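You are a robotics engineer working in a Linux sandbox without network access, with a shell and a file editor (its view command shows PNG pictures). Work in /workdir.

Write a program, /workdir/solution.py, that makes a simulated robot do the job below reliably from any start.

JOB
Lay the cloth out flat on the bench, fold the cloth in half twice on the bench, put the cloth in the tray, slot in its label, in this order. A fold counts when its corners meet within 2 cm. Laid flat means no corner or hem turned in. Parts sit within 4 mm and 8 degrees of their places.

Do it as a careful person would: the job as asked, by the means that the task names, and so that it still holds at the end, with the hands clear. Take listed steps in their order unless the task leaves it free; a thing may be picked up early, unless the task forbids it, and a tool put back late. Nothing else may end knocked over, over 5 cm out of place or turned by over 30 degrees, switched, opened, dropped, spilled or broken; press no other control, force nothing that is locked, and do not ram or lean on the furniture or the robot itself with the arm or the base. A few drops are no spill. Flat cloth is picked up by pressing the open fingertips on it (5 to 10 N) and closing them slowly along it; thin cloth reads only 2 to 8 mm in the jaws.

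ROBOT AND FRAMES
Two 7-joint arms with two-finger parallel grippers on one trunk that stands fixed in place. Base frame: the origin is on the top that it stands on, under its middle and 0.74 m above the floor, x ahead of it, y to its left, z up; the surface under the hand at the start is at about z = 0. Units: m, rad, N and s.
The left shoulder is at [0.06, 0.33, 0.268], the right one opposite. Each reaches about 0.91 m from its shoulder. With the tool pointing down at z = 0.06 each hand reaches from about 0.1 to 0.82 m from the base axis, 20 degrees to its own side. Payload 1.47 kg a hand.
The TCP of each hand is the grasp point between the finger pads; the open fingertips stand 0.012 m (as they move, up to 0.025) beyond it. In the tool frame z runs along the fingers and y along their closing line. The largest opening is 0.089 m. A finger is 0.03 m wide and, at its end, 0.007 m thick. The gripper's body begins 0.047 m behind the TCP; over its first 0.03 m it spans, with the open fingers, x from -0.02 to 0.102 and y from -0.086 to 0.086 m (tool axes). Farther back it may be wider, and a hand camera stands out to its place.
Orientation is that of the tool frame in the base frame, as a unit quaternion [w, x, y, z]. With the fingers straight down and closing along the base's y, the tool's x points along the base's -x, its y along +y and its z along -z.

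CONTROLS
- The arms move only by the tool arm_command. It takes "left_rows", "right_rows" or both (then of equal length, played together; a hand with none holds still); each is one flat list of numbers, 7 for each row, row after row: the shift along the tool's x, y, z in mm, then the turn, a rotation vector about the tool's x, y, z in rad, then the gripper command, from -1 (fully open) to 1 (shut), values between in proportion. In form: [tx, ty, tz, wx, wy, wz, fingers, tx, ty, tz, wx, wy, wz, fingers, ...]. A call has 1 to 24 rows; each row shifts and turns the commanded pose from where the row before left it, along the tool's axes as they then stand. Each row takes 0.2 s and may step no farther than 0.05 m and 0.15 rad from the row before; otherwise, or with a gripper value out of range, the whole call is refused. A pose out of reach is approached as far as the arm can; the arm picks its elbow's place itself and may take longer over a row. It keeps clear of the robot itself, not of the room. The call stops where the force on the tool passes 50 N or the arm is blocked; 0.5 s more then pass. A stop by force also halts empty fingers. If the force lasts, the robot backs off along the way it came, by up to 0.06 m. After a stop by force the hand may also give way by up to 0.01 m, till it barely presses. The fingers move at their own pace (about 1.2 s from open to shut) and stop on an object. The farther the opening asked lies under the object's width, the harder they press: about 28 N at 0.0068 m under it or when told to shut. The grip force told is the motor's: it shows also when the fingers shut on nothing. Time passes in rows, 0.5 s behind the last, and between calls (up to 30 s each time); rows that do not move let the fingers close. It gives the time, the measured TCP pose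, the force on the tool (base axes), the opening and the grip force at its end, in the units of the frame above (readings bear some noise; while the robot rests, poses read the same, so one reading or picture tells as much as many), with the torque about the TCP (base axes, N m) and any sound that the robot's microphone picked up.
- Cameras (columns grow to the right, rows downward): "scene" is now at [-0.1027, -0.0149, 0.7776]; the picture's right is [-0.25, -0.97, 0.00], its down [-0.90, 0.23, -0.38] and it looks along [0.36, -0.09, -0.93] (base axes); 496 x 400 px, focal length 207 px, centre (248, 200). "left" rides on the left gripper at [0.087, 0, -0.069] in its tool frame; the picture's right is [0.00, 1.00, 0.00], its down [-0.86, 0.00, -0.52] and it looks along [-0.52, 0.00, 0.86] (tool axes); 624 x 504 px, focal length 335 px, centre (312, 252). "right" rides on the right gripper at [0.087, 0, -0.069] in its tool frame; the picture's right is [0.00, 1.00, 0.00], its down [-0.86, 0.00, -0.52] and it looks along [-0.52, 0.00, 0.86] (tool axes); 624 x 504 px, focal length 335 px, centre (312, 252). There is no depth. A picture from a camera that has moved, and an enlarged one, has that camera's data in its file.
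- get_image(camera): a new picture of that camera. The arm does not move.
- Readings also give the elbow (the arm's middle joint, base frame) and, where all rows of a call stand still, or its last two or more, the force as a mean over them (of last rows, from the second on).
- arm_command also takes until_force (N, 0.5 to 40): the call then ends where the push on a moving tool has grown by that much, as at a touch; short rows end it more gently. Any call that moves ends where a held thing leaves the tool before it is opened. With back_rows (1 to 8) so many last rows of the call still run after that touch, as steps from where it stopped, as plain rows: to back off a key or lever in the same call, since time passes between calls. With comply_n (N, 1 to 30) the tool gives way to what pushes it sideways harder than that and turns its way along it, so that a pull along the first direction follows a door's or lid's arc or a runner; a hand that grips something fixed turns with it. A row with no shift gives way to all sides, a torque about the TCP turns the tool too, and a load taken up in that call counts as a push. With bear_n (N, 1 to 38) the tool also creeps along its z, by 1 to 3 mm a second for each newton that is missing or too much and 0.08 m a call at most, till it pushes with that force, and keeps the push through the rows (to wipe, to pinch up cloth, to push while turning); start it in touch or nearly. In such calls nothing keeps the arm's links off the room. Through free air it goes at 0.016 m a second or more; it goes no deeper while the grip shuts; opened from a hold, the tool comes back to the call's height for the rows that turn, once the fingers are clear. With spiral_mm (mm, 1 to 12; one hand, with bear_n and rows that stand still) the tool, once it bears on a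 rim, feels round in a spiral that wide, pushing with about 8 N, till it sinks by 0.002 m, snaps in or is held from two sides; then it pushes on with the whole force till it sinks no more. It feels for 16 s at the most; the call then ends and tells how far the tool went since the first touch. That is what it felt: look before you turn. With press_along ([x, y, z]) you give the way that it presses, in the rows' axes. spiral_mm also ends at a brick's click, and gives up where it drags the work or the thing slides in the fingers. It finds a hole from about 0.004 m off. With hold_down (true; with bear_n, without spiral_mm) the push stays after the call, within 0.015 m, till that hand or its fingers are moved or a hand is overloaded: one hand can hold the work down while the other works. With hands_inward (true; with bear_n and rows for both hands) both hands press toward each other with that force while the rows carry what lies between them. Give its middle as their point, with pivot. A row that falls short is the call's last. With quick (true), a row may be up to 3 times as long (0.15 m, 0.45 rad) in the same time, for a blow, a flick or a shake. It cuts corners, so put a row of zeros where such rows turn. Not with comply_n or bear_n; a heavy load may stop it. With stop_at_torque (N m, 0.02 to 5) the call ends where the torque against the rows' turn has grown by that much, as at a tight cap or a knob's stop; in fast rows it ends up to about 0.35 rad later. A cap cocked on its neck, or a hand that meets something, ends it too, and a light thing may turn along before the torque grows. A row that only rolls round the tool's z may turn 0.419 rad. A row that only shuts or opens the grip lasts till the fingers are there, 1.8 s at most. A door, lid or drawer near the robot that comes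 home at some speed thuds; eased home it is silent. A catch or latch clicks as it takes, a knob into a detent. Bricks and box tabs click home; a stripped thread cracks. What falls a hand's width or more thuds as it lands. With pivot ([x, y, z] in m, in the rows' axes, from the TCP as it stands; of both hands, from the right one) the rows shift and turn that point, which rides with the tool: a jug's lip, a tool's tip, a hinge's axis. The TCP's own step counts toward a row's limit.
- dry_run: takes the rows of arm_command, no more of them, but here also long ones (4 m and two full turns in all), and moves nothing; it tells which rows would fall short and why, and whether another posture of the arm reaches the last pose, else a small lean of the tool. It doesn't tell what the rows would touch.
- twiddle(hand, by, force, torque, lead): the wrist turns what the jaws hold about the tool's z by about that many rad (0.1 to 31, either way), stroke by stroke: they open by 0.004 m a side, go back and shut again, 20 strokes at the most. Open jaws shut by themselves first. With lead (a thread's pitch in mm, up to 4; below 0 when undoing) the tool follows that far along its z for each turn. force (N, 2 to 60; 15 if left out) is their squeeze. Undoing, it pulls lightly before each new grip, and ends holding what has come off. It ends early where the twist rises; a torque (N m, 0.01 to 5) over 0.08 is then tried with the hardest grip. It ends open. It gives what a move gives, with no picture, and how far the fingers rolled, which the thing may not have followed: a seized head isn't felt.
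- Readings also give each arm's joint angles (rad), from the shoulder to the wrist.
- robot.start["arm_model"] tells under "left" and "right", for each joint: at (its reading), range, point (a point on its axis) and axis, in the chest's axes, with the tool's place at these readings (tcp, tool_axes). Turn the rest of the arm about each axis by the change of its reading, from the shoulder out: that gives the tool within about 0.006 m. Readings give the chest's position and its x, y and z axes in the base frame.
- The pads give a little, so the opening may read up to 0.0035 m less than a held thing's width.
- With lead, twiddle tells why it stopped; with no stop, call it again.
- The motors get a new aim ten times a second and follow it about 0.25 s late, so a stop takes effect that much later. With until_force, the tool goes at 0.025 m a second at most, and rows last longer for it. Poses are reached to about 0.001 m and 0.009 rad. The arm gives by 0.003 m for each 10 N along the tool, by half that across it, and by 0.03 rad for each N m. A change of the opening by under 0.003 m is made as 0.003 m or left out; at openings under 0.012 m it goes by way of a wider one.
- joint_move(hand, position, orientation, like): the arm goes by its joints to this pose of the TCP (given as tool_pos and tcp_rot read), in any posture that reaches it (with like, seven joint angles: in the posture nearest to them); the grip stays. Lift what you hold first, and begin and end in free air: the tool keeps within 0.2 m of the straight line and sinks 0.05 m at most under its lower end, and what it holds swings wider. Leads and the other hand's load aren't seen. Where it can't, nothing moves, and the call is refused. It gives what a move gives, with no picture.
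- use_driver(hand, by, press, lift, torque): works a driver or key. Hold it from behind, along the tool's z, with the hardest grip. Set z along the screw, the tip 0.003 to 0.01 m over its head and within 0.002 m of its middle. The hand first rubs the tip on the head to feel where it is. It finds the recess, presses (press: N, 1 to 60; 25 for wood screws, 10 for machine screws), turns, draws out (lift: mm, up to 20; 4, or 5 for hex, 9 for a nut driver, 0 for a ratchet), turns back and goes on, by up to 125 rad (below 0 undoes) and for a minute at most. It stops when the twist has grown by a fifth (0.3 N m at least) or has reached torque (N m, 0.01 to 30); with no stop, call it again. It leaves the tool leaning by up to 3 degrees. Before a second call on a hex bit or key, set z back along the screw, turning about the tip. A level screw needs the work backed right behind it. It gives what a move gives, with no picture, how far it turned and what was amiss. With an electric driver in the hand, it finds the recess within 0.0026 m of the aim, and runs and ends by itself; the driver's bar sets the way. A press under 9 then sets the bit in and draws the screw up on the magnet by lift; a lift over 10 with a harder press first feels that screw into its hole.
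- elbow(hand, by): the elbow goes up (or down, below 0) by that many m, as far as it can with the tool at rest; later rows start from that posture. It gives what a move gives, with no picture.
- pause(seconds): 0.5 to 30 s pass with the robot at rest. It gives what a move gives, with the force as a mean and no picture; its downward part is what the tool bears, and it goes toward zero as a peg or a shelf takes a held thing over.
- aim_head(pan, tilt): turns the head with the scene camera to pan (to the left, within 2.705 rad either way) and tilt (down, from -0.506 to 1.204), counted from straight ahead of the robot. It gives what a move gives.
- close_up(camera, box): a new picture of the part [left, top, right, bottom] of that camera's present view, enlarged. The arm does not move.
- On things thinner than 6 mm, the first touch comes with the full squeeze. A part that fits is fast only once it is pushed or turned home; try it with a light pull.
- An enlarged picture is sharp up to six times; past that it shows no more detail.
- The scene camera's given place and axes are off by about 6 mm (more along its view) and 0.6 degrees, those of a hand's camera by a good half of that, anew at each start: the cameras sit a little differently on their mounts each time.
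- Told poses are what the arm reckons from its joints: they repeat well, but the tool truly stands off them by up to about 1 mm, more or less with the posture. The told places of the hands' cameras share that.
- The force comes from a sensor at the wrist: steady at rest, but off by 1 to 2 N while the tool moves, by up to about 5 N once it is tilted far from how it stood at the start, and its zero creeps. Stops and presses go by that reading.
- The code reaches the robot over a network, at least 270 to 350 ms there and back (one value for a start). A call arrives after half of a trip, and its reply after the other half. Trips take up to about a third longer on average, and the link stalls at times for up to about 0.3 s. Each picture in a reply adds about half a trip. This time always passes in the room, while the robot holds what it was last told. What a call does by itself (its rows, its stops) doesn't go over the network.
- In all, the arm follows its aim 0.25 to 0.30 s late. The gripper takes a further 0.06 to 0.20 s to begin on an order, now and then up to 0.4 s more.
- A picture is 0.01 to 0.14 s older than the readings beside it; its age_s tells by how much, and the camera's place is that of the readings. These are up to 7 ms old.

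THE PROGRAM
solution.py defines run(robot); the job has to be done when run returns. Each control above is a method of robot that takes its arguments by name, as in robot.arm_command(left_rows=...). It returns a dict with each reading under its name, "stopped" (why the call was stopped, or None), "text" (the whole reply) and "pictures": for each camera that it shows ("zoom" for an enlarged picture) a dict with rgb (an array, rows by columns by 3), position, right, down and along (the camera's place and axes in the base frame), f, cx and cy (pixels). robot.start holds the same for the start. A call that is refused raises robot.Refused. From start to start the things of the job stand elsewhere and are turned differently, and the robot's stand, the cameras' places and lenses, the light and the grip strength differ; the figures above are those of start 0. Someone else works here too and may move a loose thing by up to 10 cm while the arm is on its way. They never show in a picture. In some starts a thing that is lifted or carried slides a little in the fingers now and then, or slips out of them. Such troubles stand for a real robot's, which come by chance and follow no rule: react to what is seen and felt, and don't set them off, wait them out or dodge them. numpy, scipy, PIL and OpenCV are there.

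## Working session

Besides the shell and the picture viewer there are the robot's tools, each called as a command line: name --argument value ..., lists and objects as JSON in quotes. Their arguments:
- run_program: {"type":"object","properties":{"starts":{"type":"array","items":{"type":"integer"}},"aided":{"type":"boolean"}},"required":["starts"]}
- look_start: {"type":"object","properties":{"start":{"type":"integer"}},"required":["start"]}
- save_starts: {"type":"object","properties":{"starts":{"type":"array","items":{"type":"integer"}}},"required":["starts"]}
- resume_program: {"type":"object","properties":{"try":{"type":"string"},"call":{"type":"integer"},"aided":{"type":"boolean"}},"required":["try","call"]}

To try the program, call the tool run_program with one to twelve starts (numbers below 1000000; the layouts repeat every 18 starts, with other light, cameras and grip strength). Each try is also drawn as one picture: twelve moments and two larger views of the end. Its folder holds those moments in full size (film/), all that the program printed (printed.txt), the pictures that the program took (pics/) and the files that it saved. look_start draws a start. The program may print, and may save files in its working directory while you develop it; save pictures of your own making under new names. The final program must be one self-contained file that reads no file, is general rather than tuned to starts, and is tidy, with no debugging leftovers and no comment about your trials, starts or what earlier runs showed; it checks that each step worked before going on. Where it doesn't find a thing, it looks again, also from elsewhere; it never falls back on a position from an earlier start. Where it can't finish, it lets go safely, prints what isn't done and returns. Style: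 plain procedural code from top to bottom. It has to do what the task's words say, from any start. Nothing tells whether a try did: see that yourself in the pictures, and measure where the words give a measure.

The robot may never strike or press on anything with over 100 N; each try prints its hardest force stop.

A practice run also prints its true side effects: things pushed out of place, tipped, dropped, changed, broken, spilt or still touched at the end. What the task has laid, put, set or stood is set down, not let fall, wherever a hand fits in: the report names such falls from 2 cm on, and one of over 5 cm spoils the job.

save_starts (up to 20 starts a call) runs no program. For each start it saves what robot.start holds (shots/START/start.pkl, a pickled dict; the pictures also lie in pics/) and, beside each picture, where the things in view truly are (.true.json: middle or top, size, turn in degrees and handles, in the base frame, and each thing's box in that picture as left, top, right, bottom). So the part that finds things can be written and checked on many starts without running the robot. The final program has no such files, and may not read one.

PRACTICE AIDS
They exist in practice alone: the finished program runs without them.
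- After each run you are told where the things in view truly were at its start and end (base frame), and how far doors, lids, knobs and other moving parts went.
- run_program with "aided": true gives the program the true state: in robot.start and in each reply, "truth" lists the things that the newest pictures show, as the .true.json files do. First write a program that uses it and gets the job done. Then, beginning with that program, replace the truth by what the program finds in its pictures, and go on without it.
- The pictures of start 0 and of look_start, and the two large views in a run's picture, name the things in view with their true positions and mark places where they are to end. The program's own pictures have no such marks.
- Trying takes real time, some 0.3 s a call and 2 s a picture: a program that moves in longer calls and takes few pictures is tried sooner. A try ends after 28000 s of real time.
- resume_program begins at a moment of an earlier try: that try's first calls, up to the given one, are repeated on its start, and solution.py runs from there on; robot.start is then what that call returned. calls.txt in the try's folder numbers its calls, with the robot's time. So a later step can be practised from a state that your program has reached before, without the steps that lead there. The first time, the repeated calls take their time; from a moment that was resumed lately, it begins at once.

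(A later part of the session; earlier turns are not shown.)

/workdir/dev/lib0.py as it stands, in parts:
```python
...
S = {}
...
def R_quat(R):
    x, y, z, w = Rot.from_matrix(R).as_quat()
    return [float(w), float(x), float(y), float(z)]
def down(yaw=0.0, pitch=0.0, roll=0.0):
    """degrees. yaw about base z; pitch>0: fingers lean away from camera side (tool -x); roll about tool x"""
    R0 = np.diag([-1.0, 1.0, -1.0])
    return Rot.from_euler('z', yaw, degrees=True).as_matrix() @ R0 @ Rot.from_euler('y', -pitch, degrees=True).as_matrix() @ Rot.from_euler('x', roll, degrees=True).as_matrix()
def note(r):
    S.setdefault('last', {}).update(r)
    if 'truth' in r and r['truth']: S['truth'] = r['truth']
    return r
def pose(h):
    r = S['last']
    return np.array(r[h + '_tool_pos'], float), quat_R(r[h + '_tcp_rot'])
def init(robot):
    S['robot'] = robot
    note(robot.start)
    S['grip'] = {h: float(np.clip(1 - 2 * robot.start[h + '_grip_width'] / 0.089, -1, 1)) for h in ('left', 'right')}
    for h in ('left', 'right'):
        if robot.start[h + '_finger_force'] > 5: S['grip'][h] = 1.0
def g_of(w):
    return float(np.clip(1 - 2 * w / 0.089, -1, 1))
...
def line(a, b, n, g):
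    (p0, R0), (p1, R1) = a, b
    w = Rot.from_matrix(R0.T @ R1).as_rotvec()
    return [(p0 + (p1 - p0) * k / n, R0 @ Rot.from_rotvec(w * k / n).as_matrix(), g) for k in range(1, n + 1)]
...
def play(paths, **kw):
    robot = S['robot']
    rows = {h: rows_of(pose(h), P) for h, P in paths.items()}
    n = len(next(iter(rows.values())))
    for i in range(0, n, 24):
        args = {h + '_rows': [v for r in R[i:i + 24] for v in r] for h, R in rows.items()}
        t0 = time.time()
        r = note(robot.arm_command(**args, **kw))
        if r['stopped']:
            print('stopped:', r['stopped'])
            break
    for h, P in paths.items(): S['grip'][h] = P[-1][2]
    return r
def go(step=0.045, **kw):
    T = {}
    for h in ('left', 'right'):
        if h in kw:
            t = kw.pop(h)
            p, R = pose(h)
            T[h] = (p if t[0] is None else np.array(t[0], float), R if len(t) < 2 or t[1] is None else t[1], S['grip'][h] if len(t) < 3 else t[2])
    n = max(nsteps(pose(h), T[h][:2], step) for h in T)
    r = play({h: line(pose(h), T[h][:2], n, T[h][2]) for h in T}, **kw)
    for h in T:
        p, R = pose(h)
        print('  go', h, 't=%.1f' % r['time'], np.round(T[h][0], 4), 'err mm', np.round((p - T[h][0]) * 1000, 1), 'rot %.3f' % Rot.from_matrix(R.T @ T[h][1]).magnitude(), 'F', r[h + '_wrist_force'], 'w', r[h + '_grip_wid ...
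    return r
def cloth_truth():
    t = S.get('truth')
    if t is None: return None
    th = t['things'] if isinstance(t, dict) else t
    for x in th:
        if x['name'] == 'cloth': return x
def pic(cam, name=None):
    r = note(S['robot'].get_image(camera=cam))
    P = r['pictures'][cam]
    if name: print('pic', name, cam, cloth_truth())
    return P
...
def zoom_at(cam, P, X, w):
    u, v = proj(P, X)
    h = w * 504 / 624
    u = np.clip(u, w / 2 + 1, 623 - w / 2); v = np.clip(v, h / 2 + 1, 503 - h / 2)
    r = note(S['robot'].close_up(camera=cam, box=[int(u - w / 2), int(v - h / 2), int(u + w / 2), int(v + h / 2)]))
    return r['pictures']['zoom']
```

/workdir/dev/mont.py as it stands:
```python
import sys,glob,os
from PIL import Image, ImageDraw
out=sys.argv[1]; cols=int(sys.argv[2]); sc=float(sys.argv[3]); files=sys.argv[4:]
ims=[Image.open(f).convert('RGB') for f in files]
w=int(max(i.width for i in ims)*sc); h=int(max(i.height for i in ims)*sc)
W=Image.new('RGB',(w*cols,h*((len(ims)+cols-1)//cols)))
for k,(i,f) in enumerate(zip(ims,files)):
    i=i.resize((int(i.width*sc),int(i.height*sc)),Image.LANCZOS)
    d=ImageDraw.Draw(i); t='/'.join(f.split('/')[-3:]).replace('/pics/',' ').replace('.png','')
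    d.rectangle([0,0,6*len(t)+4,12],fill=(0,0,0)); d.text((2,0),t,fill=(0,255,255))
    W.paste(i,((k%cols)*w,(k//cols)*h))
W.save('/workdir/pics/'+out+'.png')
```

View /workdir/pics/m.png

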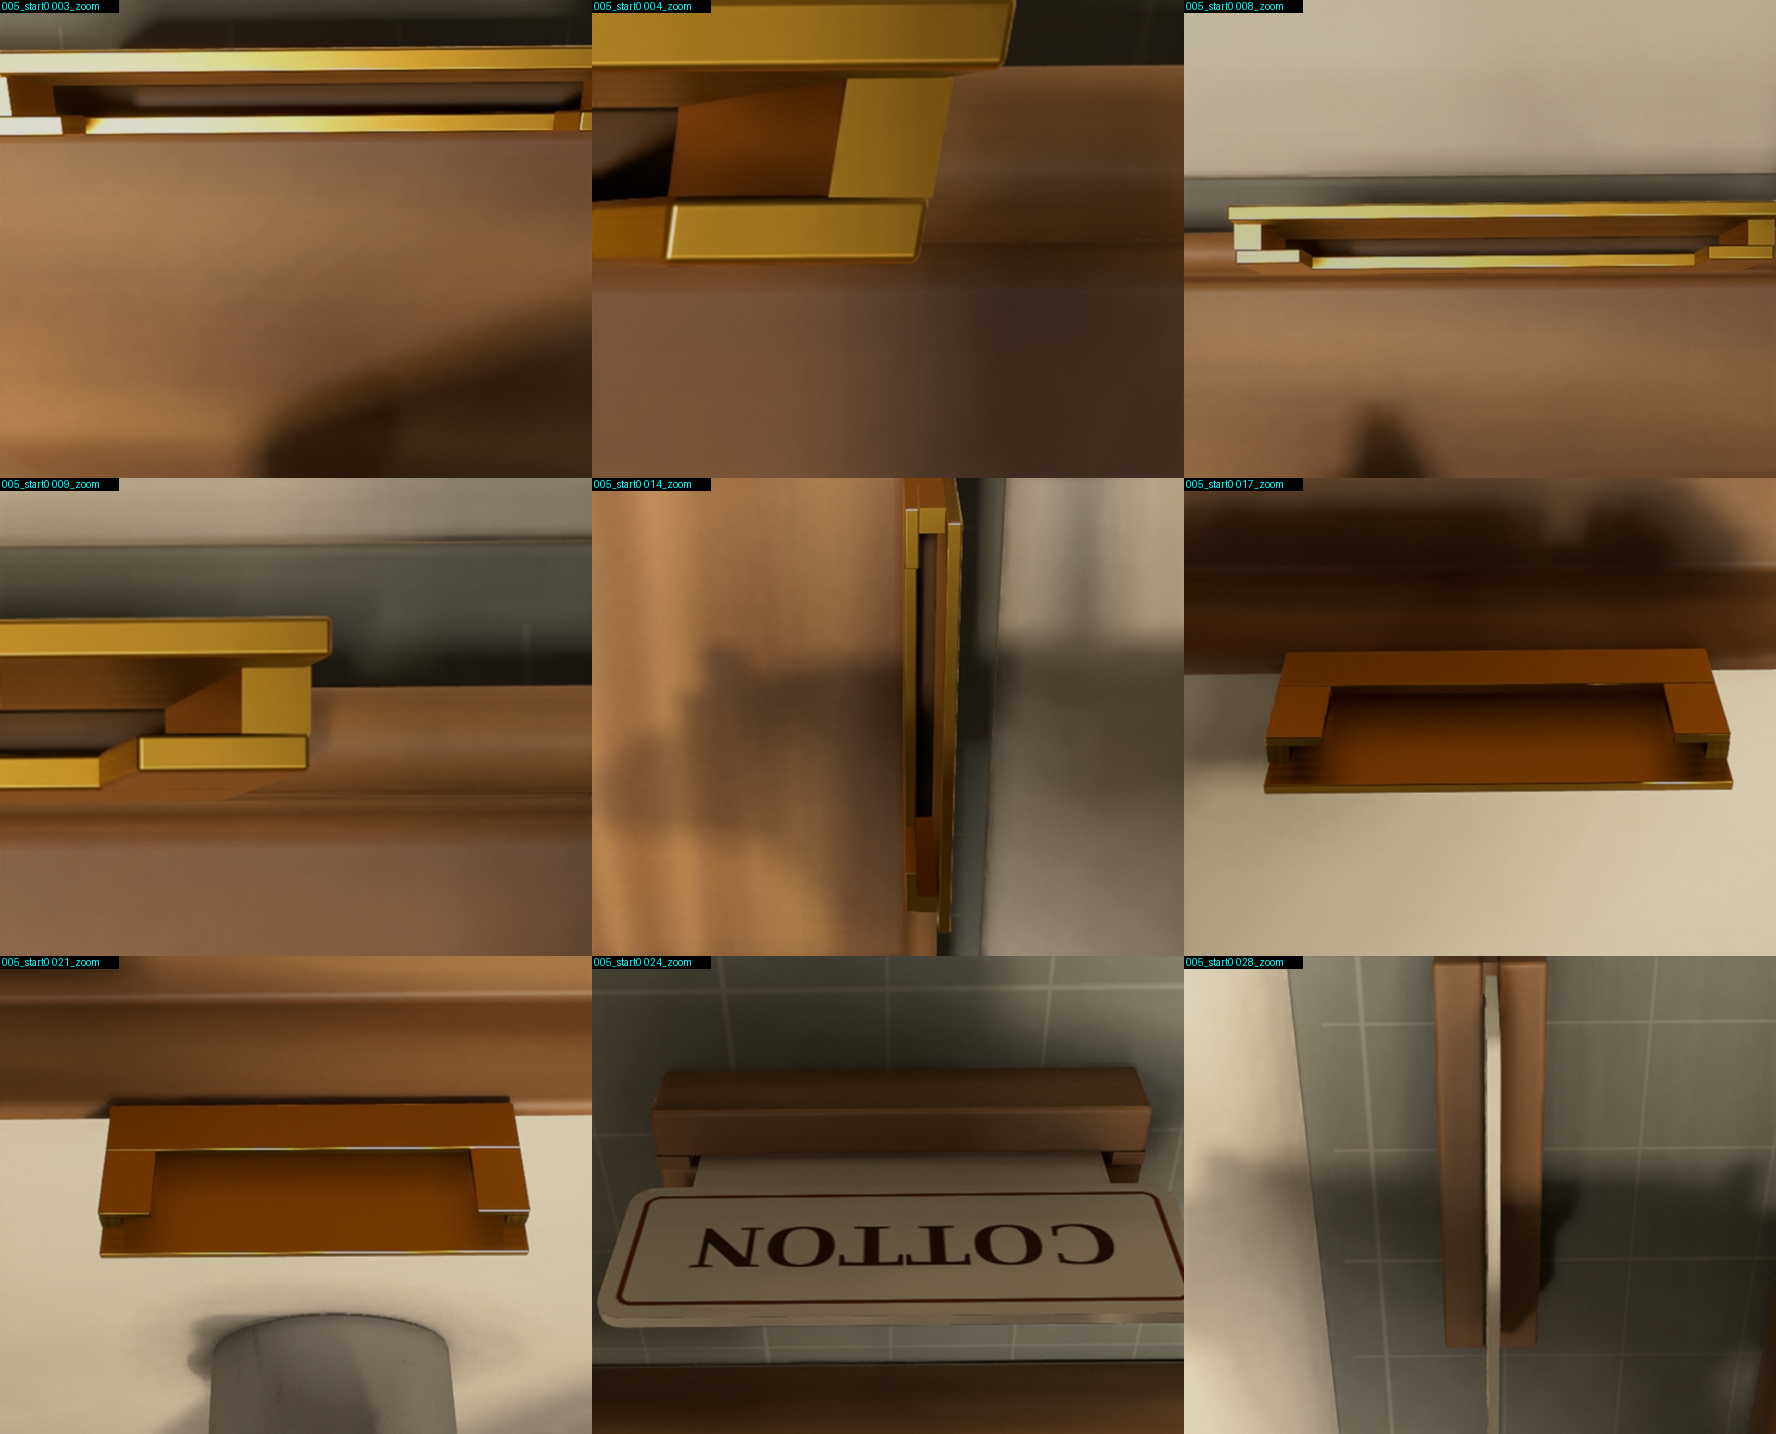

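```bash
cd /workdir/dev; python3 - <<'EOF'
s=open('lib0.py').read()
s=s.replace("if name: print('pic', name, cam, cloth_truth())","if name: print('pic', name, cam, ct())")
s=s.replace("""'F', r[h + '_wrist_force'], 'w', r[h + '_grip_width'], r[h+'_finger_force'], 'q', r[h + '_joint angles'])""","""'F', r[h + '_wrist_force'], 'w', r[h + '_grip_width'], r[h+'_finger_force'])""")
s+='''
def ct():
    c = cloth_truth()
    if c is None: return None
    C = np.array(c['own_corners'])
    return 'open %.2f top %.3f C %s sides %s' % (c['lies_open'], c['top_z'], (C * 1000).round().astype(int).tolist(), (np.linalg.norm(C - np.roll(C, -1, 0), axis=1) * 1000).round().tolist()) + ' ' + str({k: v for k, v in c.items() if k not in ('name', 'centre', 'corners', 'top_z', 'own_corners', 'lies_open', 'box')})
def corners():
    return np.array(cloth_truth()['own_corners'])
def st(tag, hs=('left', 'right')):
    r = S['last']
    for h in hs:
        print('  ', tag, h, 't=%.1f' % r['time'], r[h + '_tool_pos'], 'F', r[h + '_wrist_force'], 'w', r[h + '_grip_width'], r[h + '_finger_force'], r['stopped'])
def look_R(eye, target, up=(0, 0, 1)):
    """tool pose whose camera sits at eye and looks at target, fingers at the picture's bottom"""
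    a = np.array(target, float) - eye; a /= np.linalg.norm(a)
    r = np.cross(a, up); r /= np.linalg.norm(r)
    d = np.cross(a, r)
    C = np.array([[0, 1, 0], [-0.855, 0, -0.518], [-0.518, 0, 0.855]]).T
    R = Rot.from_matrix(np.stack([r, d, a], 1) @ C.T).as_matrix()
    return np.array(eye) - R @ [0.087, 0, -0.069], R
def pinch(hs, w0, force=7, n=10):
    r = play({h: [(pose(h)[0] - [0, 0, 0.002 * k], pose(h)[1], g_of(w0)) for k in range(1, 13)] for h in hs}, until_force=3)
    st('touch', hs)
    gs = [g_of(w0)] * 3 + list(np.linspace(g_of(w0), 1, n)) + [1] * 4
    r = play({h: [(*pose(h), g) for g in gs] for h in hs}, bear_n=force)
    st('shut', hs)
    return r
'''
open('lib0.py','w').write(s)
EOF
cat > e3.py <<'EOF'
def run(robot):
    init(robot)
    t0=time.time()
    C=corners()
    m=(C[1]+C[2])/2; e=(C[1]-C[2]); e[2]=0; e/=np.linalg.norm(e); n=np.array([e[1],-e[0],0])
    yaw=np.degrees(np.arctan2(e[1],e[0]))
    p=m+n*0.028
    w0=0.035
    go(right=([p[0],p[1],0.15], down(yaw), g_of(w0)), left=([0.35,-0.25,0.12], down(-120,25)))
    pic('right','a')
    go(right=([p[0],p[1],0.04], down(yaw), g_of(w0)))
    pic('right','a')
    pinch(['right'],w0)
    print(S['last']['text'])
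    pic('right','b'); P=pic('left'); zoom_at('left',P,[p[0],p[1],0.02],160)
    go(right=([p[0],p[1],0.06], None), step=0.01)
    pic('right','c'); P=pic('left'); zoom_at('left',P,[p[0],p[1],0.02],160)
    go(left=([0.45,0.0,0.2], down(-90,10)))
    go(right=([0.38,-0.45,0.05], down(0)), step=0.02)
    go(right=([0.38,-0.2,0.04], down(0)), step=0.02)
    pic('left','d')
    go(right=([0.38,-0.19,0.03], down(0)), step=0.02)
    go(right=(None,None,g_of(0.04)))
    go(right=([0.38,-0.19,0.15], down(0),-1))
    go(right=([0.33,-0.33,0.30], down(0,-25)))
    pic('right','e')
    print(time.time()-t0)
EOF
cat lib0.py e3.py > ../solution.py
cat > show.sh <<'EOF'
#!/bin/bash
# montage of the last run's pictures (skipping the start ones)
D=${D:-$(ls -d /workdir/runs/* | tail -1)}
python3 /workdir/dev/mont.py m ${1:-3} ${2:-0.8} $(ls $D/pics/*.png | grep -v /000_ | grep "${3:-png}")
EOF
chmod +x show.sh
```

```text
(no output)
```

run_program --starts '[0]' --aided true

```text
start 0: the program ran to its end; ended at 35 s after 22 calls; force stops 0; side effects: none; picture: runs/006_start0/film.png
truly, at the start (base frame, m): cloth middle [0.198, -0.669, 0.006], its own corners [[0.308, -0.799, 0.003], [0.356, -0.597, 0.005], [0.068, -0.557, 0.001], [0.05, -0.694, 0.001]], 60% lying open; bench top [0.225, -0.22, 0.0], turned 90.0 degrees; tray top [0.38, 0.01, 0.014], turned 90.0 degrees; label card middle [0.55, -0.03, 0.035], turned 90.0 degrees; tray middle [0.38, 0.01, 0.037], turned 90.0 degrees; fabric project board middle [0.42, 0.01, 0.012], turned 90.0 degrees
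truly, at the end (base frame, m): cloth middle [0.371, -0.351, 0.002], its own corners [[0.501, -0.502, 0.003], [0.523, -0.219, 0.005], [0.228, -0.224, 0.001], [0.226, -0.464, 0.001]], 90% lying open; bench top [0.225, -0.22, 0.0], turned 90.0 degrees; tray top [0.38, 0.01, 0.014], turned 90.0 degrees; label card middle [0.55, -0.03, 0.035], turned 90.0 degrees; tray middle [0.38, 0.01, 0.037], turned 90.0 degrees; fabric project board middle [0.42, 0.01, 0.012], turned 90.0 degrees
; the commanded pose now lies on the row's line, as far along as the tool got
   shut right t=14.8 [0.2088, -0.6065, 0.0258] F [-0.5, 0.6, 7.1] w 0.002 23.1 None
time: 14.8
left_tool_pos: [0.3577, -0.2089, 0.1734]
left_tcp_rot: [0.091, 0.708, 0.682, -0.156]
left_wrist_force: [-0.5, -0.3, 0.0]
left_mean force: [-0.38, -0.3, -0.14]
left_moment: [0.05, -0.07, 0.02]
left_grip_width: 0.0888
left_finger_force: 0.2
left_joint angles: [-0.028, 1.494, 1.782, 1.7, -1.408, 1.412, -3.058]
left_elbow: [0.3532, 0.287, 0.3019]
right_tool_pos: [0.2088, -0.6065, 0.0258]
right_tcp_rot: [-0.001, 0.067, 0.998, -0.001]
right_wrist_force: [-0.5, 0.6, 7.1]
right_mean force: [-0.11, 0.79, 6.75]
right_moment: [0.05, -0.03, 0.0]
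right_grip_width: 0.002
right_finger_force: 23.1
right_joint angles: [-1.323, -0.042, 0.253, 2.806, 0.021, 0.375, 2.187]
right_elbow: [0.0821, -0.364, 0.5629]
right joints allow a turn about the tool's z of: [0.873, -5.236]
chest position: [0.0, -0.0001, 0.268]
chest axes: [[1.0, 0.0, 0.0], [0.0, 1.0, -0.0001], [0.0, 0.0001, 1.0]]
head pan, tilt: [-0.255, 1.185]
pic b right open 0.58 top 0.031 C [[308, -799, 3], [356, -594, 4], [70, -557, 1], [50, -694, 1]] sides [211.0, 288.0, 138.0, 279.0] {}
  go right t=17.9 [ 0.2081 -0.6047  0.06  ] err mm [-0.1  1.4 -3.1] rot 0.003 F [0.0, 0.1, 0.0] w 0.002 23.0
pic c right open 0.61 top 0.043 C [[308, -799, 3], [339, -561, 5], [77, -551, 1], [50, -694, 1]] sides [240.0, 262.0, 146.0, 279.0] {}
  go left t=20.7 [0.45 0.   0.2 ] err mm [ -72.  -163.8  -21.6] rot 0.159 F [-0.5, 0.1, -0.2] w 0.0888 0.0
  go right t=24.0 [ 0.38 -0.45  0.05] err mm [ 0.1 -0.5  1. ] rot 0.007 F [-0.2, -0.1, 0.1] w 0.002 22.7
  go right t=27.3 [ 0.38 -0.2   0.04] err mm [ -1.3 -38.2   1.4] rot 0.006 F [-0.1, -0.1, 0.0] w 0.002 22.6
pic d left open 0.87 top 0.028 C [[501, -502, 3], [518, -217, 5], [233, -224, 1], [226, -464, 1]] sides [286.0, 285.0, 240.0, 278.0] {}
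  go right t=28.9 [ 0.38 -0.19  0.03] err mm [ -1.3 -48.4  11.4] rot 0.006 F [-0.1, -0.2, 0.0] w 0.002 22.6
  go right t=30.5 [ 0.3787 -0.2384  0.0414] err mm [-0.1  0.  -0.1] rot 0.000 F [0.0, -0.1, 0.0] w 0.0399 0.0
  go right t=32.1 [ 0.38 -0.19  0.15] err mm [  -1.4  -48.4 -108.7] rot 0.006 F [0.0, -0.1, 0.1] w 0.0884 0.1
  go right t=34.4 [ 0.33 -0.33  0.3 ] err mm [-0.2 -0.4 -0.1] rot 0.011 F [0.3, 0.2, -0.5] w 0.0884 0.0
pic e right open 0.90 top 0.021 C [[501, -502, 3], [523, -219, 5], [228, -224, 1], [226, -464, 1]] sides [284.0, 295.0, 240.0, 278.0] {}
55.07359194755554
```

```bash
cd /workdir/dev; ./show.sh 4 0.72; cat $(ls -d ../runs/* | tail -1)/printed.txt | grep -v "^left\|^right\|^chest"
```

```text
  go left t=3.5 [ 0.35 -0.25  0.12] err mm [ 7.9 40.6 53.4] rot 0.482 F [-0.5, -0.2, -0.6] w 0.0888 0.1
  go right t=3.5 [ 0.2081 -0.6047  0.15  ] err mm [33.6 34.6 35.5] rot 0.024 F [-0.2, 0.0, -0.1] w 0.0347 0.0
pic a right open 0.60 top 0.030 C [[308, -799, 3], [356, -597, 5], [68, -557, 1], [50, -694, 1]] sides [208.0, 291.0, 138.0, 279.0] {}
  go right t=5.7 [ 0.2081 -0.6047  0.04  ] err mm [0.1 0.  1.3] rot 0.009 F [0.2, 0.0, 0.6] w 0.0347 0.0
pic a right open 0.60 top 0.030 C [[308, -799, 3], [356, -597, 5], [68, -557, 1], [50, -694, 1]] sides [208.0, 291.0, 138.0, 279.0] {}
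stopped: stopped in row 9 (right hand): the force on the tool changed by as much as was asked; the commanded pose now lies on the row's line, as far along as the tool got
   touch right t=8.9 [0.2085, -0.6054, 0.0258] F [-0.1, 0.2, 1.2] w 0.0353 0.1 stopped in row 9 (right hand): the force on the tool changed by as much as was asked; the commanded pose now lies on the row's line, as far along as the tool got
   shut right t=14.8 [0.2088, -0.6065, 0.0258] F [-0.5, 0.6, 7.1] w 0.002 23.1 None
time: 14.8
head pan, tilt: [-0.255, 1.185]
pic b right open 0.58 top 0.031 C [[308, -799, 3], [356, -594, 4], [70, -557, 1], [50, -694, 1]] sides [211.0, 288.0, 138.0, 279.0] {}
  go right t=17.9 [ 0.2081 -0.6047  0.06  ] err mm [-0.1  1.4 -3.1] rot 0.003 F [0.0, 0.1, 0.0] w 0.002 23.0
pic c right open 0.61 top 0.043 C [[308, -799, 3], [339, -561, 5], [77, -551, 1], [50, -694, 1]] sides [240.0, 262.0, 146.0, 279.0] {}
  go left t=20.7 [0.45 0.   0.2 ] err mm [ -72.  -163.8  -21.6] rot 0.159 F [-0.5, 0.1, -0.2] w 0.0888 0.0
  go right t=24.0 [ 0.38 -0.45  0.05] err mm [ 0.1 -0.5  1. ] rot 0.007 F [-0.2, -0.1, 0.1] w 0.002 22.7
  go right t=27.3 [ 0.38 -0.2   0.04] err mm [ -1.3 -38.2   1.4] rot 0.006 F [-0.1, -0.1, 0.0] w 0.002 22.6
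pic d left open 0.87 top 0.028 C [[501, -502, 3], [518, -217, 5], [233, -224, 1], [226, -464, 1]] sides [286.0, 285.0, 240.0, 278.0] {}
  go right t=28.9 [ 0.38 -0.19  0.03] err mm [ -1.3 -48.4  11.4] rot 0.006 F [-0.1, -0.2, 0.0] w 0.002 22.6
  go right t=30.5 [ 0.3787 -0.2384  0.0414] err mm [-0.1  0.  -0.1] rot 0.000 F [0.0, -0.1, 0.0] w 0.0399 0.0
  go right t=32.1 [ 0.38 -0.19  0.15] err mm [  -1.4  -48.4 -108.7] rot 0.006 F [0.0, -0.1, 0.1] w 0.0884 0.1
  go right t=34.4 [ 0.33 -0.33  0.3 ] err mm [-0.2 -0.4 -0.1] rot 0.011 F [0.3, 0.2, -0.5] w 0.0884 0.0
pic e right open 0.90 top 0.021 C [[501, -502, 3], [523, -219, 5], [228, -224, 1], [226, -464, 1]] sides [284.0, 295.0, 240.0, 278.0] {}
55.07359194755554
```

View /workdir/pics/m.png

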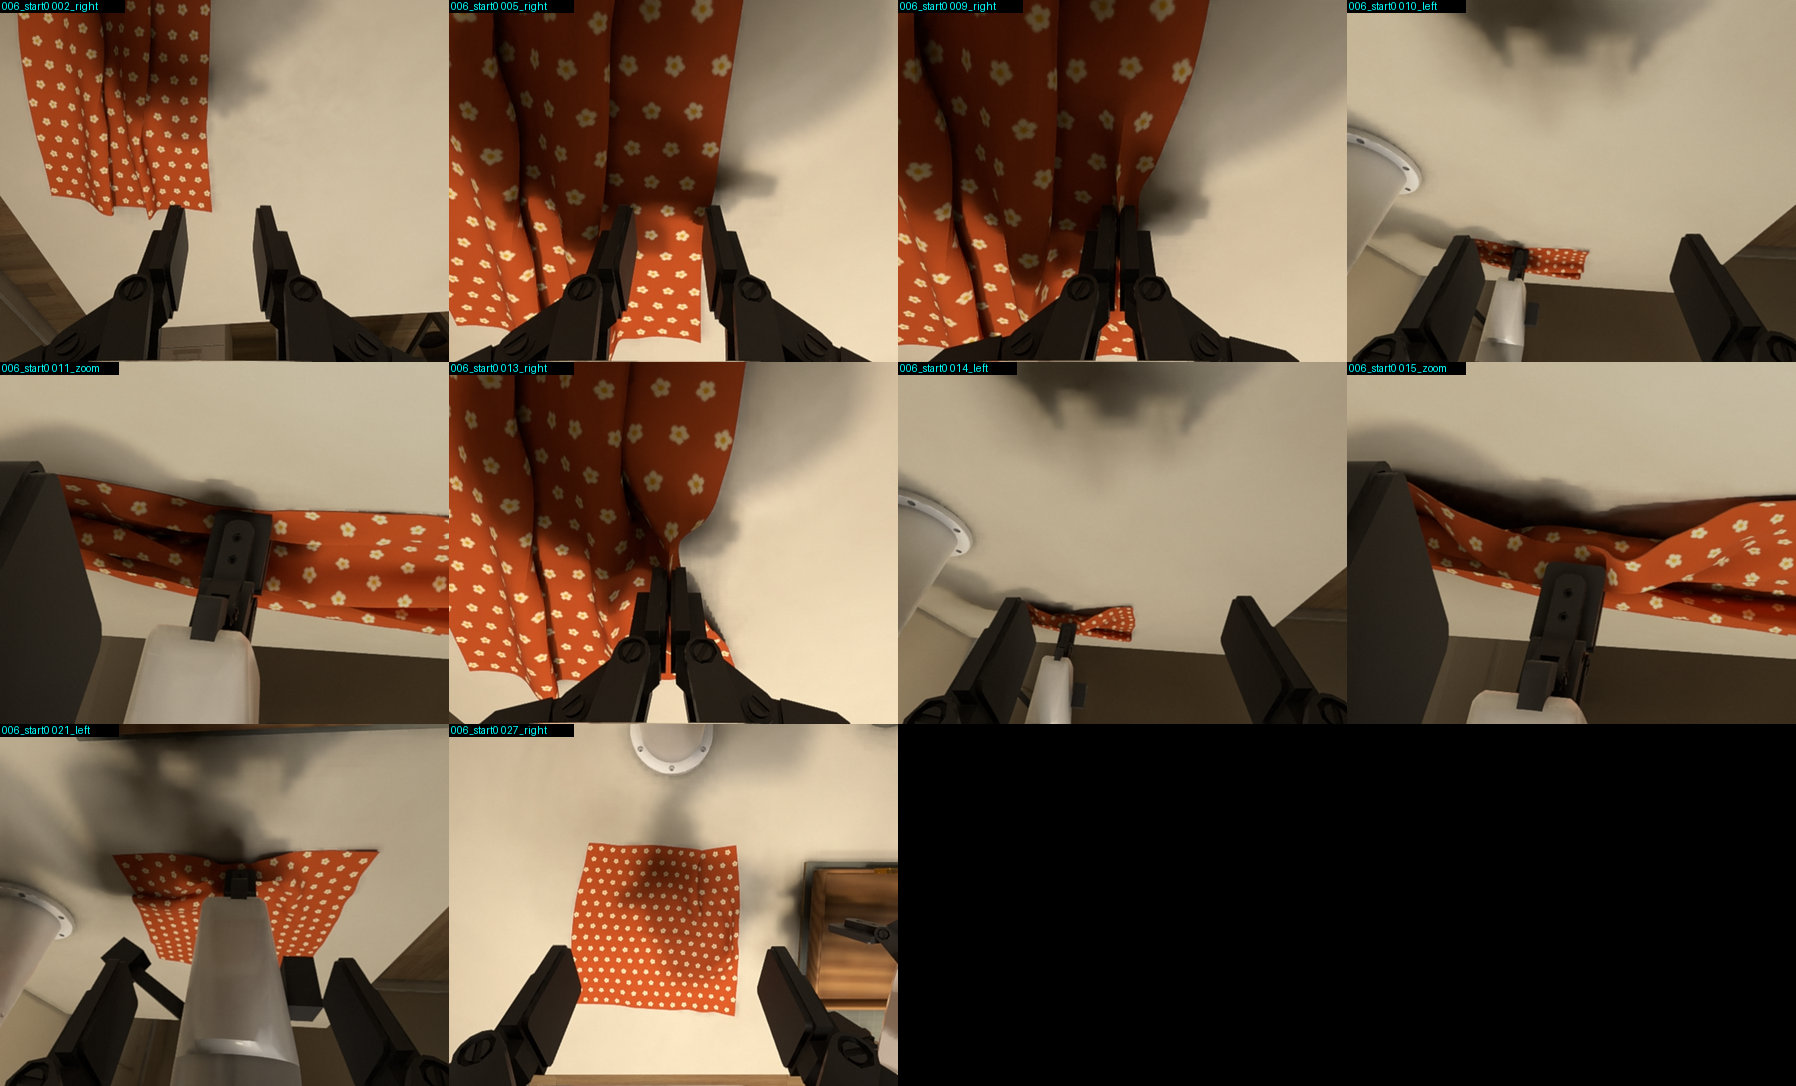

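```bash
cd /workdir/dev; python3 - <<'EOF'
import pickle
for i in range(18):
    s=pickle.load(open(f'/workdir/shots/{i}/start.pkl','rb'))
    print(i, s['left_joint angles'], s['right_joint angles'], s['head pan, tilt'], s['pictures']['scene']['f'], s['pictures']['left']['f'], s['pictures']['right']['f'], s['pictures']['right']['rgb'].shape)
EOF
cat >> lib0.py <<'EOF'
def fk(h, q):
    m = S['robot'].start['arm_model'][h]
    R, t = np.eye(3), np.zeros(3)
    for a, c, d in zip(m['axis'], m['point'], np.array(q) - m['at']):
        Q = Rot.from_rotvec(np.array(a) / np.linalg.norm(a) * d).as_matrix()
        t = t + R @ (np.array(c) - Q @ c)
        R = R @ Q
    return R @ m['tcp'] + t + S['robot'].start['chest position'], R @ np.array(m['tool_axes']).T
def ik(h, p, R):
    from scipy.optimize import least_squares
    sh = np.array(S['robot'].start['arm_model'][h]['point'][0])
    az = np.arctan2(p[1] - sh[1], p[0] - sh[0])
    sg = S['robot'].start['arm_model'][h]['axis'][0][2]
    rel = (np.arctan2(R[1, 0], R[0, 0]) - az + np.pi) % (2 * np.pi) - np.pi
    q0 = np.array([sg * az, 0.2, 0, 1.8, 0, 1.0, -sg * rel])
    def f(q):
        P, Q = fk(h, q)
        return np.r_[(P - p) * 10, Rot.from_matrix(Q.T @ R).as_rotvec(), 0.05 * q[2]]
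    s = least_squares(f, q0)
    return s.x, np.abs(s.fun[:6]).max()
def jmove(h, p, R):
    q, e = ik(h, np.array(p, float), R)
    r = note(S['robot'].joint_move(hand=h, position=[float(v) for v in p], orientation=R_quat(R), like=[float(v) for v in q]))
    print('  jmove', h, 't=%.1f' % r['time'], np.round(q, 2), '%.4f' % e, r[h + '_joint angles'], r[h + '_tool_pos'], r['stopped'])
def touch(hs, w0, depth=0.024):
    r = play({h: [(pose(h)[0] - [0, 0, depth * k / 8], pose(h)[1], g_of(w0)) for k in range(1, 9)] for h in hs}, until_force=3)
    st('touch', hs)
def slide(moves, force=4, step=0.012):
    n = max(int(np.ceil(np.linalg.norm(d) / step)) for d in moves.values())
    r = play({h: [(*pose(h), S['grip'][h])] * 3 + line(pose(h), (pose(h)[0] + [d[0], d[1], 0], pose(h)[1]), n, S['grip'][h]) for h, d in moves.items()}, bear_n=force)
    st('slid', list(moves))
def unit(v):
    v = np.array(v, float); return v / np.linalg.norm(v)
def xy(p, z):
    return np.array([p[0], p[1], z], float)
def yaw_of(v):
    return np.degrees(np.arctan2(v[1], v[0]))
EOF
sed -i "s/print('stopped:', r\['stopped'\])/print('stopped:', r['stopped'][:70])/; s/r\[h + '_finger_force'\], r\['stopped'\])/r[h + '_finger_force'])/" lib0.py
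cat > e4.py <<'EOF'
def run(robot):
    init(robot)
    t0=time.time()
    C=corners()[:,:2]
    m=(C[1]+C[2])/2; e=unit(C[1]-C[2]); n=np.array([e[1],-e[0]])
    yaw=yaw_of(e)+180
    p=m+n*0.025
    jmove('left',[0.40,0.1,0.25],down(180))
    jmove('right',xy(p,0.15),down(yaw))
    go(right=(xy(p,0.04), down(yaw), 1))
    touch(['right'],0)
    slide({'right':np.array([0.38,-0.45])-p})
    pic('right','a')
    slide({'right':np.array([0.38,-0.2])-pose('right')[0][:2]},step=0.015)
    go(right=(xy(pose('right')[0],0.15),None,-1))
    go(right=([0.33,-0.33,0.30], down(180,-25)))
    pic('right','e')
    for it in range(2):
        C=corners()[:,:2]; c=C.mean(0)
        for k in ([3] if it==0 else [0]):
            a,b=C[(k+1)%4]-C[k],C[k-1]-C[k]
            p=C[k]+0.022*(unit(a)+unit(b))
            d=-unit(a)*(0.3-np.linalg.norm(a)+0.01)-unit(b)*(0.3-np.linalg.norm(b)+0.01)
            go(right=(xy(p,0.10), down(180), 1))
            go(right=(xy(p,0.04), down(180), 1))
            touch(['right'],0)
            slide({'right':d})
            go(right=(xy(pose('right')[0],0.10),None,-1))
        go(right=([0.33,-0.35,0.30], down(180,-25)))
        pic('right','e')
    print(time.time()-t0)
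EOF
cat lib0.py e4.py > ../solution.py
```

```text
0 [0.845, 0.134, 0.045, 1.511, -0.007, 1.496, -2.251] [-1.051, -0.574, 0.569, 2.133, 0.298, 1.511, 2.567] [-0.255, 1.185] 207.4 335.3 335.3 (504, 624, 3)
1 [0.614, 0.227, 0.138, 1.422, -0.031, 1.496, -2.391] [-1.012, -0.389, 0.367, 2.115, 0.138, 1.393, 2.447] [-0.188, 1.222] 191.5 335.3 335.3 (504, 624, 3)
2 [0.761, 0.07, 0.094, 1.682, -0.005, 1.391, -2.286] [-1.129, -0.415, 0.531, 2.201, 0.213, 1.309, 2.45] [-0.225, 1.19] 213.6 335.3 335.3 (504, 624, 3)
3 [0.487, -0.45, -0.354, 2.327, -0.161, 1.244, -2.925] [0.607, -0.11, -0.105, 2.094, -0.012, 1.157, -2.632] [-0.175, 1.133] 234.7 335.3 335.3 (504, 624, 3)
4 [0.382, 0.239, 0.319, 1.52, -0.077, 1.393, -2.435] [-0.92, -0.682, 0.45, 2.288, 0.281, 1.489, 2.557] [-0.14, 1.229] 193.8 335.3 335.3 (504, 624, 3)
5 [0.55, 0.222, 0.213, 1.484, -0.047, 1.442, -2.379] [-1.274, -0.4, 0.764, 2.248, 0.293, 1.204, 2.485] [-0.127, 1.208] 211.8 335.3 335.3 (504, 624, 3)
6 [0.82, 0.136, 0.08, 1.573, -0.012, 1.431, -2.241] [-1.278, -0.38, 0.808, 2.217, 0.29, 1.208, 2.527] [-0.124, 1.213] 222.8 335.3 335.3 (504, 624, 3)
7 [0.539, 0.183, 0.195, 1.604, -0.037, 1.358, -2.403] [-1.164, -0.389, 0.616, 2.073, 0.222, 1.396, 2.517] [-0.099, 1.218] 186.5 335.3 335.3 (504, 624, 3)
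8 [0.443, 0.211, 0.314, 1.649, -0.068, 1.293, -2.372] [-1.096, -0.396, 0.527, 2.162, 0.201, 1.332, 2.489] [-0.11, 1.203] 220.1 335.3 335.3 (504, 624, 3)
9 [0.764, 0.052, 0.079, 1.785, -0.003, 1.302, -2.297] [-0.744, -0.656, 0.377, 2.32, 0.229, 1.447, 2.674] [-0.14, 1.182] 232.8 335.3 335.3 (504, 624, 3)
10 [0.791, 0.113, 0.094, 1.611, -0.01, 1.417, -2.255] [-0.979, -0.82, 0.487, 2.548, 0.358, 1.367, 2.435] [-0.12, 1.223] 223.3 335.3 335.3 (504, 624, 3)
11 [0.815, 0.129, 0.08, 1.587, -0.01, 1.428, -2.246] [-1.23, -0.41, 0.752, 2.049, 0.279, 1.405, 2.574] [-0.237, 1.185] 211.2 335.3 335.3 (504, 624, 3)
12 [0.738, 0.342, 0.096, 1.421, -0.033, 1.379, -2.307] [-1.15, -0.365, 0.665, 2.149, 0.232, 1.292, 2.557] [-0.14, 1.157] 202.3 335.3 335.3 (504, 624, 3)
13 [0.607, 0.253, 0.152, 1.728, -0.042, 1.164, -2.372] [-0.827, -0.597, 0.457, 2.215, 0.253, 1.478, 2.677] [-0.11, 1.22] 227.2 335.3 335.3 (504, 624, 3)
14 [0.433, 0.187, 0.305, 1.707, -0.059, 1.255, -2.395] [-1.063, -0.517, 0.527, 2.117, 0.25, 1.485, 2.524] [-0.15, 1.201] 223.8 335.3 335.3 (504, 624, 3)
15 [0.756, 0.068, 0.099, 1.656, -0.007, 1.417, -2.286] [-1.098, -0.672, 0.543, 2.414, 0.337, 1.339, 2.403] [-0.147, 1.204] 220.2 335.3 335.3 (504, 624, 3)
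16 [0.78, 0.115, 0.106, 1.74, -0.012, 1.288, -2.251] [-1.189, -0.417, 0.635, 2.239, 0.255, 1.255, 2.464] [-0.243, 1.187] 210.9 335.3 335.3 (504, 624, 3)
17 [0.567, 0.279, 0.23, 1.635, -0.066, 1.234, -2.33] [-1.094, -0.394, 0.531, 2.175, 0.201, 1.316, 2.492] [-0.159, 1.178] 225.9 335.3 335.3 (504, 624, 3)
```

run_program --starts '[0]' --aided true

```text
start 0: the program ran to its end; ended at 56 s after 24 calls; force stops 0; side effects: pressed on wally- with the arm or base; picture: runs/007_start0/film.png
truly, at the start (base frame, m): cloth middle [0.198, -0.669, 0.006], its own corners [[0.308, -0.799, 0.003], [0.356, -0.597, 0.005], [0.068, -0.557, 0.001], [0.05, -0.694, 0.001]], 60% lying open; bench top [0.225, -0.22, 0.0], turned 90.0 degrees; tray top [0.38, 0.01, 0.014], turned 90.0 degrees; label card middle [0.55, -0.03, 0.035], turned 90.0 degrees; tray middle [0.38, 0.01, 0.037], turned 90.0 degrees; fabric project board middle [0.42, 0.01, 0.012], turned 90.0 degrees
truly, at the end (base frame, m): cloth middle [0.384, -0.36, 0.001], its own corners [[0.511, -0.526, 0.003], [0.551, -0.241, 0.005], [0.256, -0.196, 0.001], [0.231, -0.468, 0.001]], 96% lying open; bench top [0.225, -0.22, 0.0], turned 90.0 degrees; tray top [0.38, 0.01, 0.014], turned 90.0 degrees; label card middle [0.55, -0.03, 0.035], turned 90.0 degrees; tray middle [0.38, 0.01, 0.037], turned 90.0 degrees; fabric project board middle [0.42, 0.01, 0.012], turned 90.0 degrees
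97, 1]] sides [284.0, 298.0, 222.0, 279.0] {}
   slid right t=24.4 [0.3804, -0.1998, 0.0255] F [-0.1, -1.1, 3.7] w 0.0 18.9
  go right t=26.0 [ 0.3804 -0.1998  0.15  ] err mm [ 0.3  0.5 -0.8] rot 0.003 F [0.0, 0.0, 0.4] w 0.0785 0.0
stopped: stopped in row 5 (right hand): the arm was blocked (upper arm on somet
  go right t=28.1 [ 0.33 -0.33  0.3 ] err mm [ 19.2  48.1 -60.4] rot 0.182 F [-0.2, 0.1, 0.3] w 0.0884 0.1
pic e right open 0.96 top 0.009 C [[483, -491, 3], [531, -216, 5], [235, -166, 1], [211, -443, 1]] sides [279.0, 300.0, 278.0, 276.0] {}
stopped: stopped in row 3 (right hand): the arm was blocked (upper arm on somet
  go right t=30.5 [ 0.2346 -0.4249  0.1   ] err mm [116.  129.6 122.6] rot 0.227 F [-0.1, 0.1, 0.4] w 0.0 22.6
stopped: stopped in row 5 (right hand): the arm was blocked (upper arm on somet
  go right t=33.6 [ 0.2346 -0.4249  0.04  ] err mm [52.  60.6 80.8] rot 0.096 F [0.5, 0.5, 0.4] w 0.0 22.9
   touch right t=36.1 [0.2864, -0.3639, 0.0958] F [0.0, -0.1, 0.6] w 0.0 22.5
stopped: stopped in row 6 (right hand): the arm was blocked (upper arm on somet
   slid right t=38.9 [0.2906, -0.3684, 0.0896] F [0.0, -0.1, 0.2] w 0.0 22.5
  go right t=40.6 [ 0.2906 -0.3684  0.1   ] err mm [0.1 0.3 0. ] rot 0.003 F [0.3, -0.2, 0.0] w 0.0835 0.1
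stopped: stopped in row 3 (right hand): the arm was blocked (upper arm on somet
  go right t=42.7 [ 0.33 -0.35  0.3 ] err mm [ -23.8  -16.2 -178.8] rot 0.311 F [0.3, 0.4, 0.2] w 0.0888 0.0
pic e right open 0.96 top 0.009 C [[483, -491, 3], [531, -216, 5], [235, -166, 1], [211, -443, 1]] sides [279.0, 300.0, 278.0, 276.0] {}
  go right t=45.1 [ 0.4651 -0.4655  0.1   ] err mm [0.5 0.  0.1] rot 0.006 F [0.1, -0.3, 0.6] w 0.0 15.7
  go right t=46.4 [ 0.4651 -0.4655  0.04  ] err mm [-0.5  0.3  0.5] rot 0.007 F [0.3, 0.1, 0.4] w 0.0 22.1
stopped: stopped in row 7 (right hand): the force on the tool changed by as muc
   touch right t=48.6 [0.4651, -0.4658, 0.0257] F [0.2, -0.1, 0.9] w 0.0 22.1
   slid right t=50.9 [0.4936, -0.5011, 0.0258] F [-0.5, 0.6, 4.7] w 0.0 21.8
  go right t=52.2 [ 0.4936 -0.5011  0.1   ] err mm [-0.5 -0.4 -1.1] rot 0.002 F [0.3, 0.6, 0.3] w 0.0591 0.1
stopped: stopped in row 7 (right hand): the arm was blocked (upper arm on somet
  go right t=55.6 [ 0.33 -0.35  0.3 ] err mm [ 23.9 -18.7 -32.3] rot 0.069 F [0.0, 0.2, 0.5] w 0.0888 0.1
pic e right open 0.96 top 0.011 C [[511, -526, 3], [551, -241, 5], [256, -196, 1], [231, -468, 1]] sides [288.0, 298.0, 273.0, 286.0] {}
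53.31812787055969
```

```bash
cd /workdir/dev; ./show.sh 4 0.72; head -c 1800 $(ls -d ../runs/* | tail -1)/printed.txt
```

```text
  jmove left t=4.2 [ 0.59 -0.21 -0.    2.2   0.    1.15  0.59] 0.0000 [0.599, -0.211, -0.003, 2.203, 0.0, 1.148, 0.593] [0.4, 0.1, 0.2499] None
  jmove right t=9.2 [-1.07 -0.45 -0.    2.71 -0.    0.88 -0.93] 0.0000 [-1.086, -0.452, 0.016, 2.712, 0.007, 0.876, -0.937] [0.2084, -0.6021, 0.1498] None
  go right t=11.2 [ 0.2086 -0.6018  0.04  ] err mm [-0.3  1.4  0.7] rot 0.007 F [0.1, 0.2, -0.1] w 0.0 18.6
stopped: stopped in row 7 (right hand): the force on the tool changed by as muc
   touch right t=13.5 [0.209, -0.6004, 0.0256] F [-0.4, 0.0, 1.3] w 0.0 18.7
   slid right t=19.0 [0.3809, -0.4489, 0.0256] F [-0.8, -0.5, 3.0] w 0.0 18.5
pic a right open 0.89 top 0.021 C [[375, -750, 3], [518, -505, 5], [240, -398, 1], [142, -597, 1]] sides [284.0, 298.0, 222.0, 279.0] {}
   slid right t=24.4 [0.3804, -0.1998, 0.0255] F [-0.1, -1.1, 3.7] w 0.0 18.9
  go right t=26.0 [ 0.3804 -0.1998  0.15  ] err mm [ 0.3  0.5 -0.8] rot 0.003 F [0.0, 0.0, 0.4] w 0.0785 0.0
stopped: stopped in row 5 (right hand): the arm was blocked (upper arm on somet
  go right t=28.1 [ 0.33 -0.33  0.3 ] err mm [ 19.2  48.1 -60.4] rot 0.182 F [-0.2, 0.1, 0.3] w 0.0884 0.1
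pic e right open 0.96 top 0.009 C [[483, -491, 3], [531, -216, 5], [235, -166, 1], [211, -443, 1]] sides [279.0, 300.0, 278.0, 276.0] {}
stopped: stopped in row 3 (right hand): the arm was blocked (upper arm on somet
  go right t=30.5 [ 0.2346 -0.4249  0.1   ] err mm [116.  129.6 122.6] rot 0.227 F [-0.1, 0.1, 0.4] w 0.0 22.6
stopped: stopped in row 5 (right hand): the arm was blocked (upper arm on somet
  go right t=33.6 [ 0.2346 -0.4249  0.04  ] err mm [52.  60.6 80.8] rot 0.096 F [0.5, 0.5, 0.4] w 0.0 22.9
   touch right t=36.1 [0.2864, -0.3639, 0.0958] F [0.0, -0.1, 0.6] w 0.0 22.5
stopped: stopped in row 6 (right hand): the arm was bl
```

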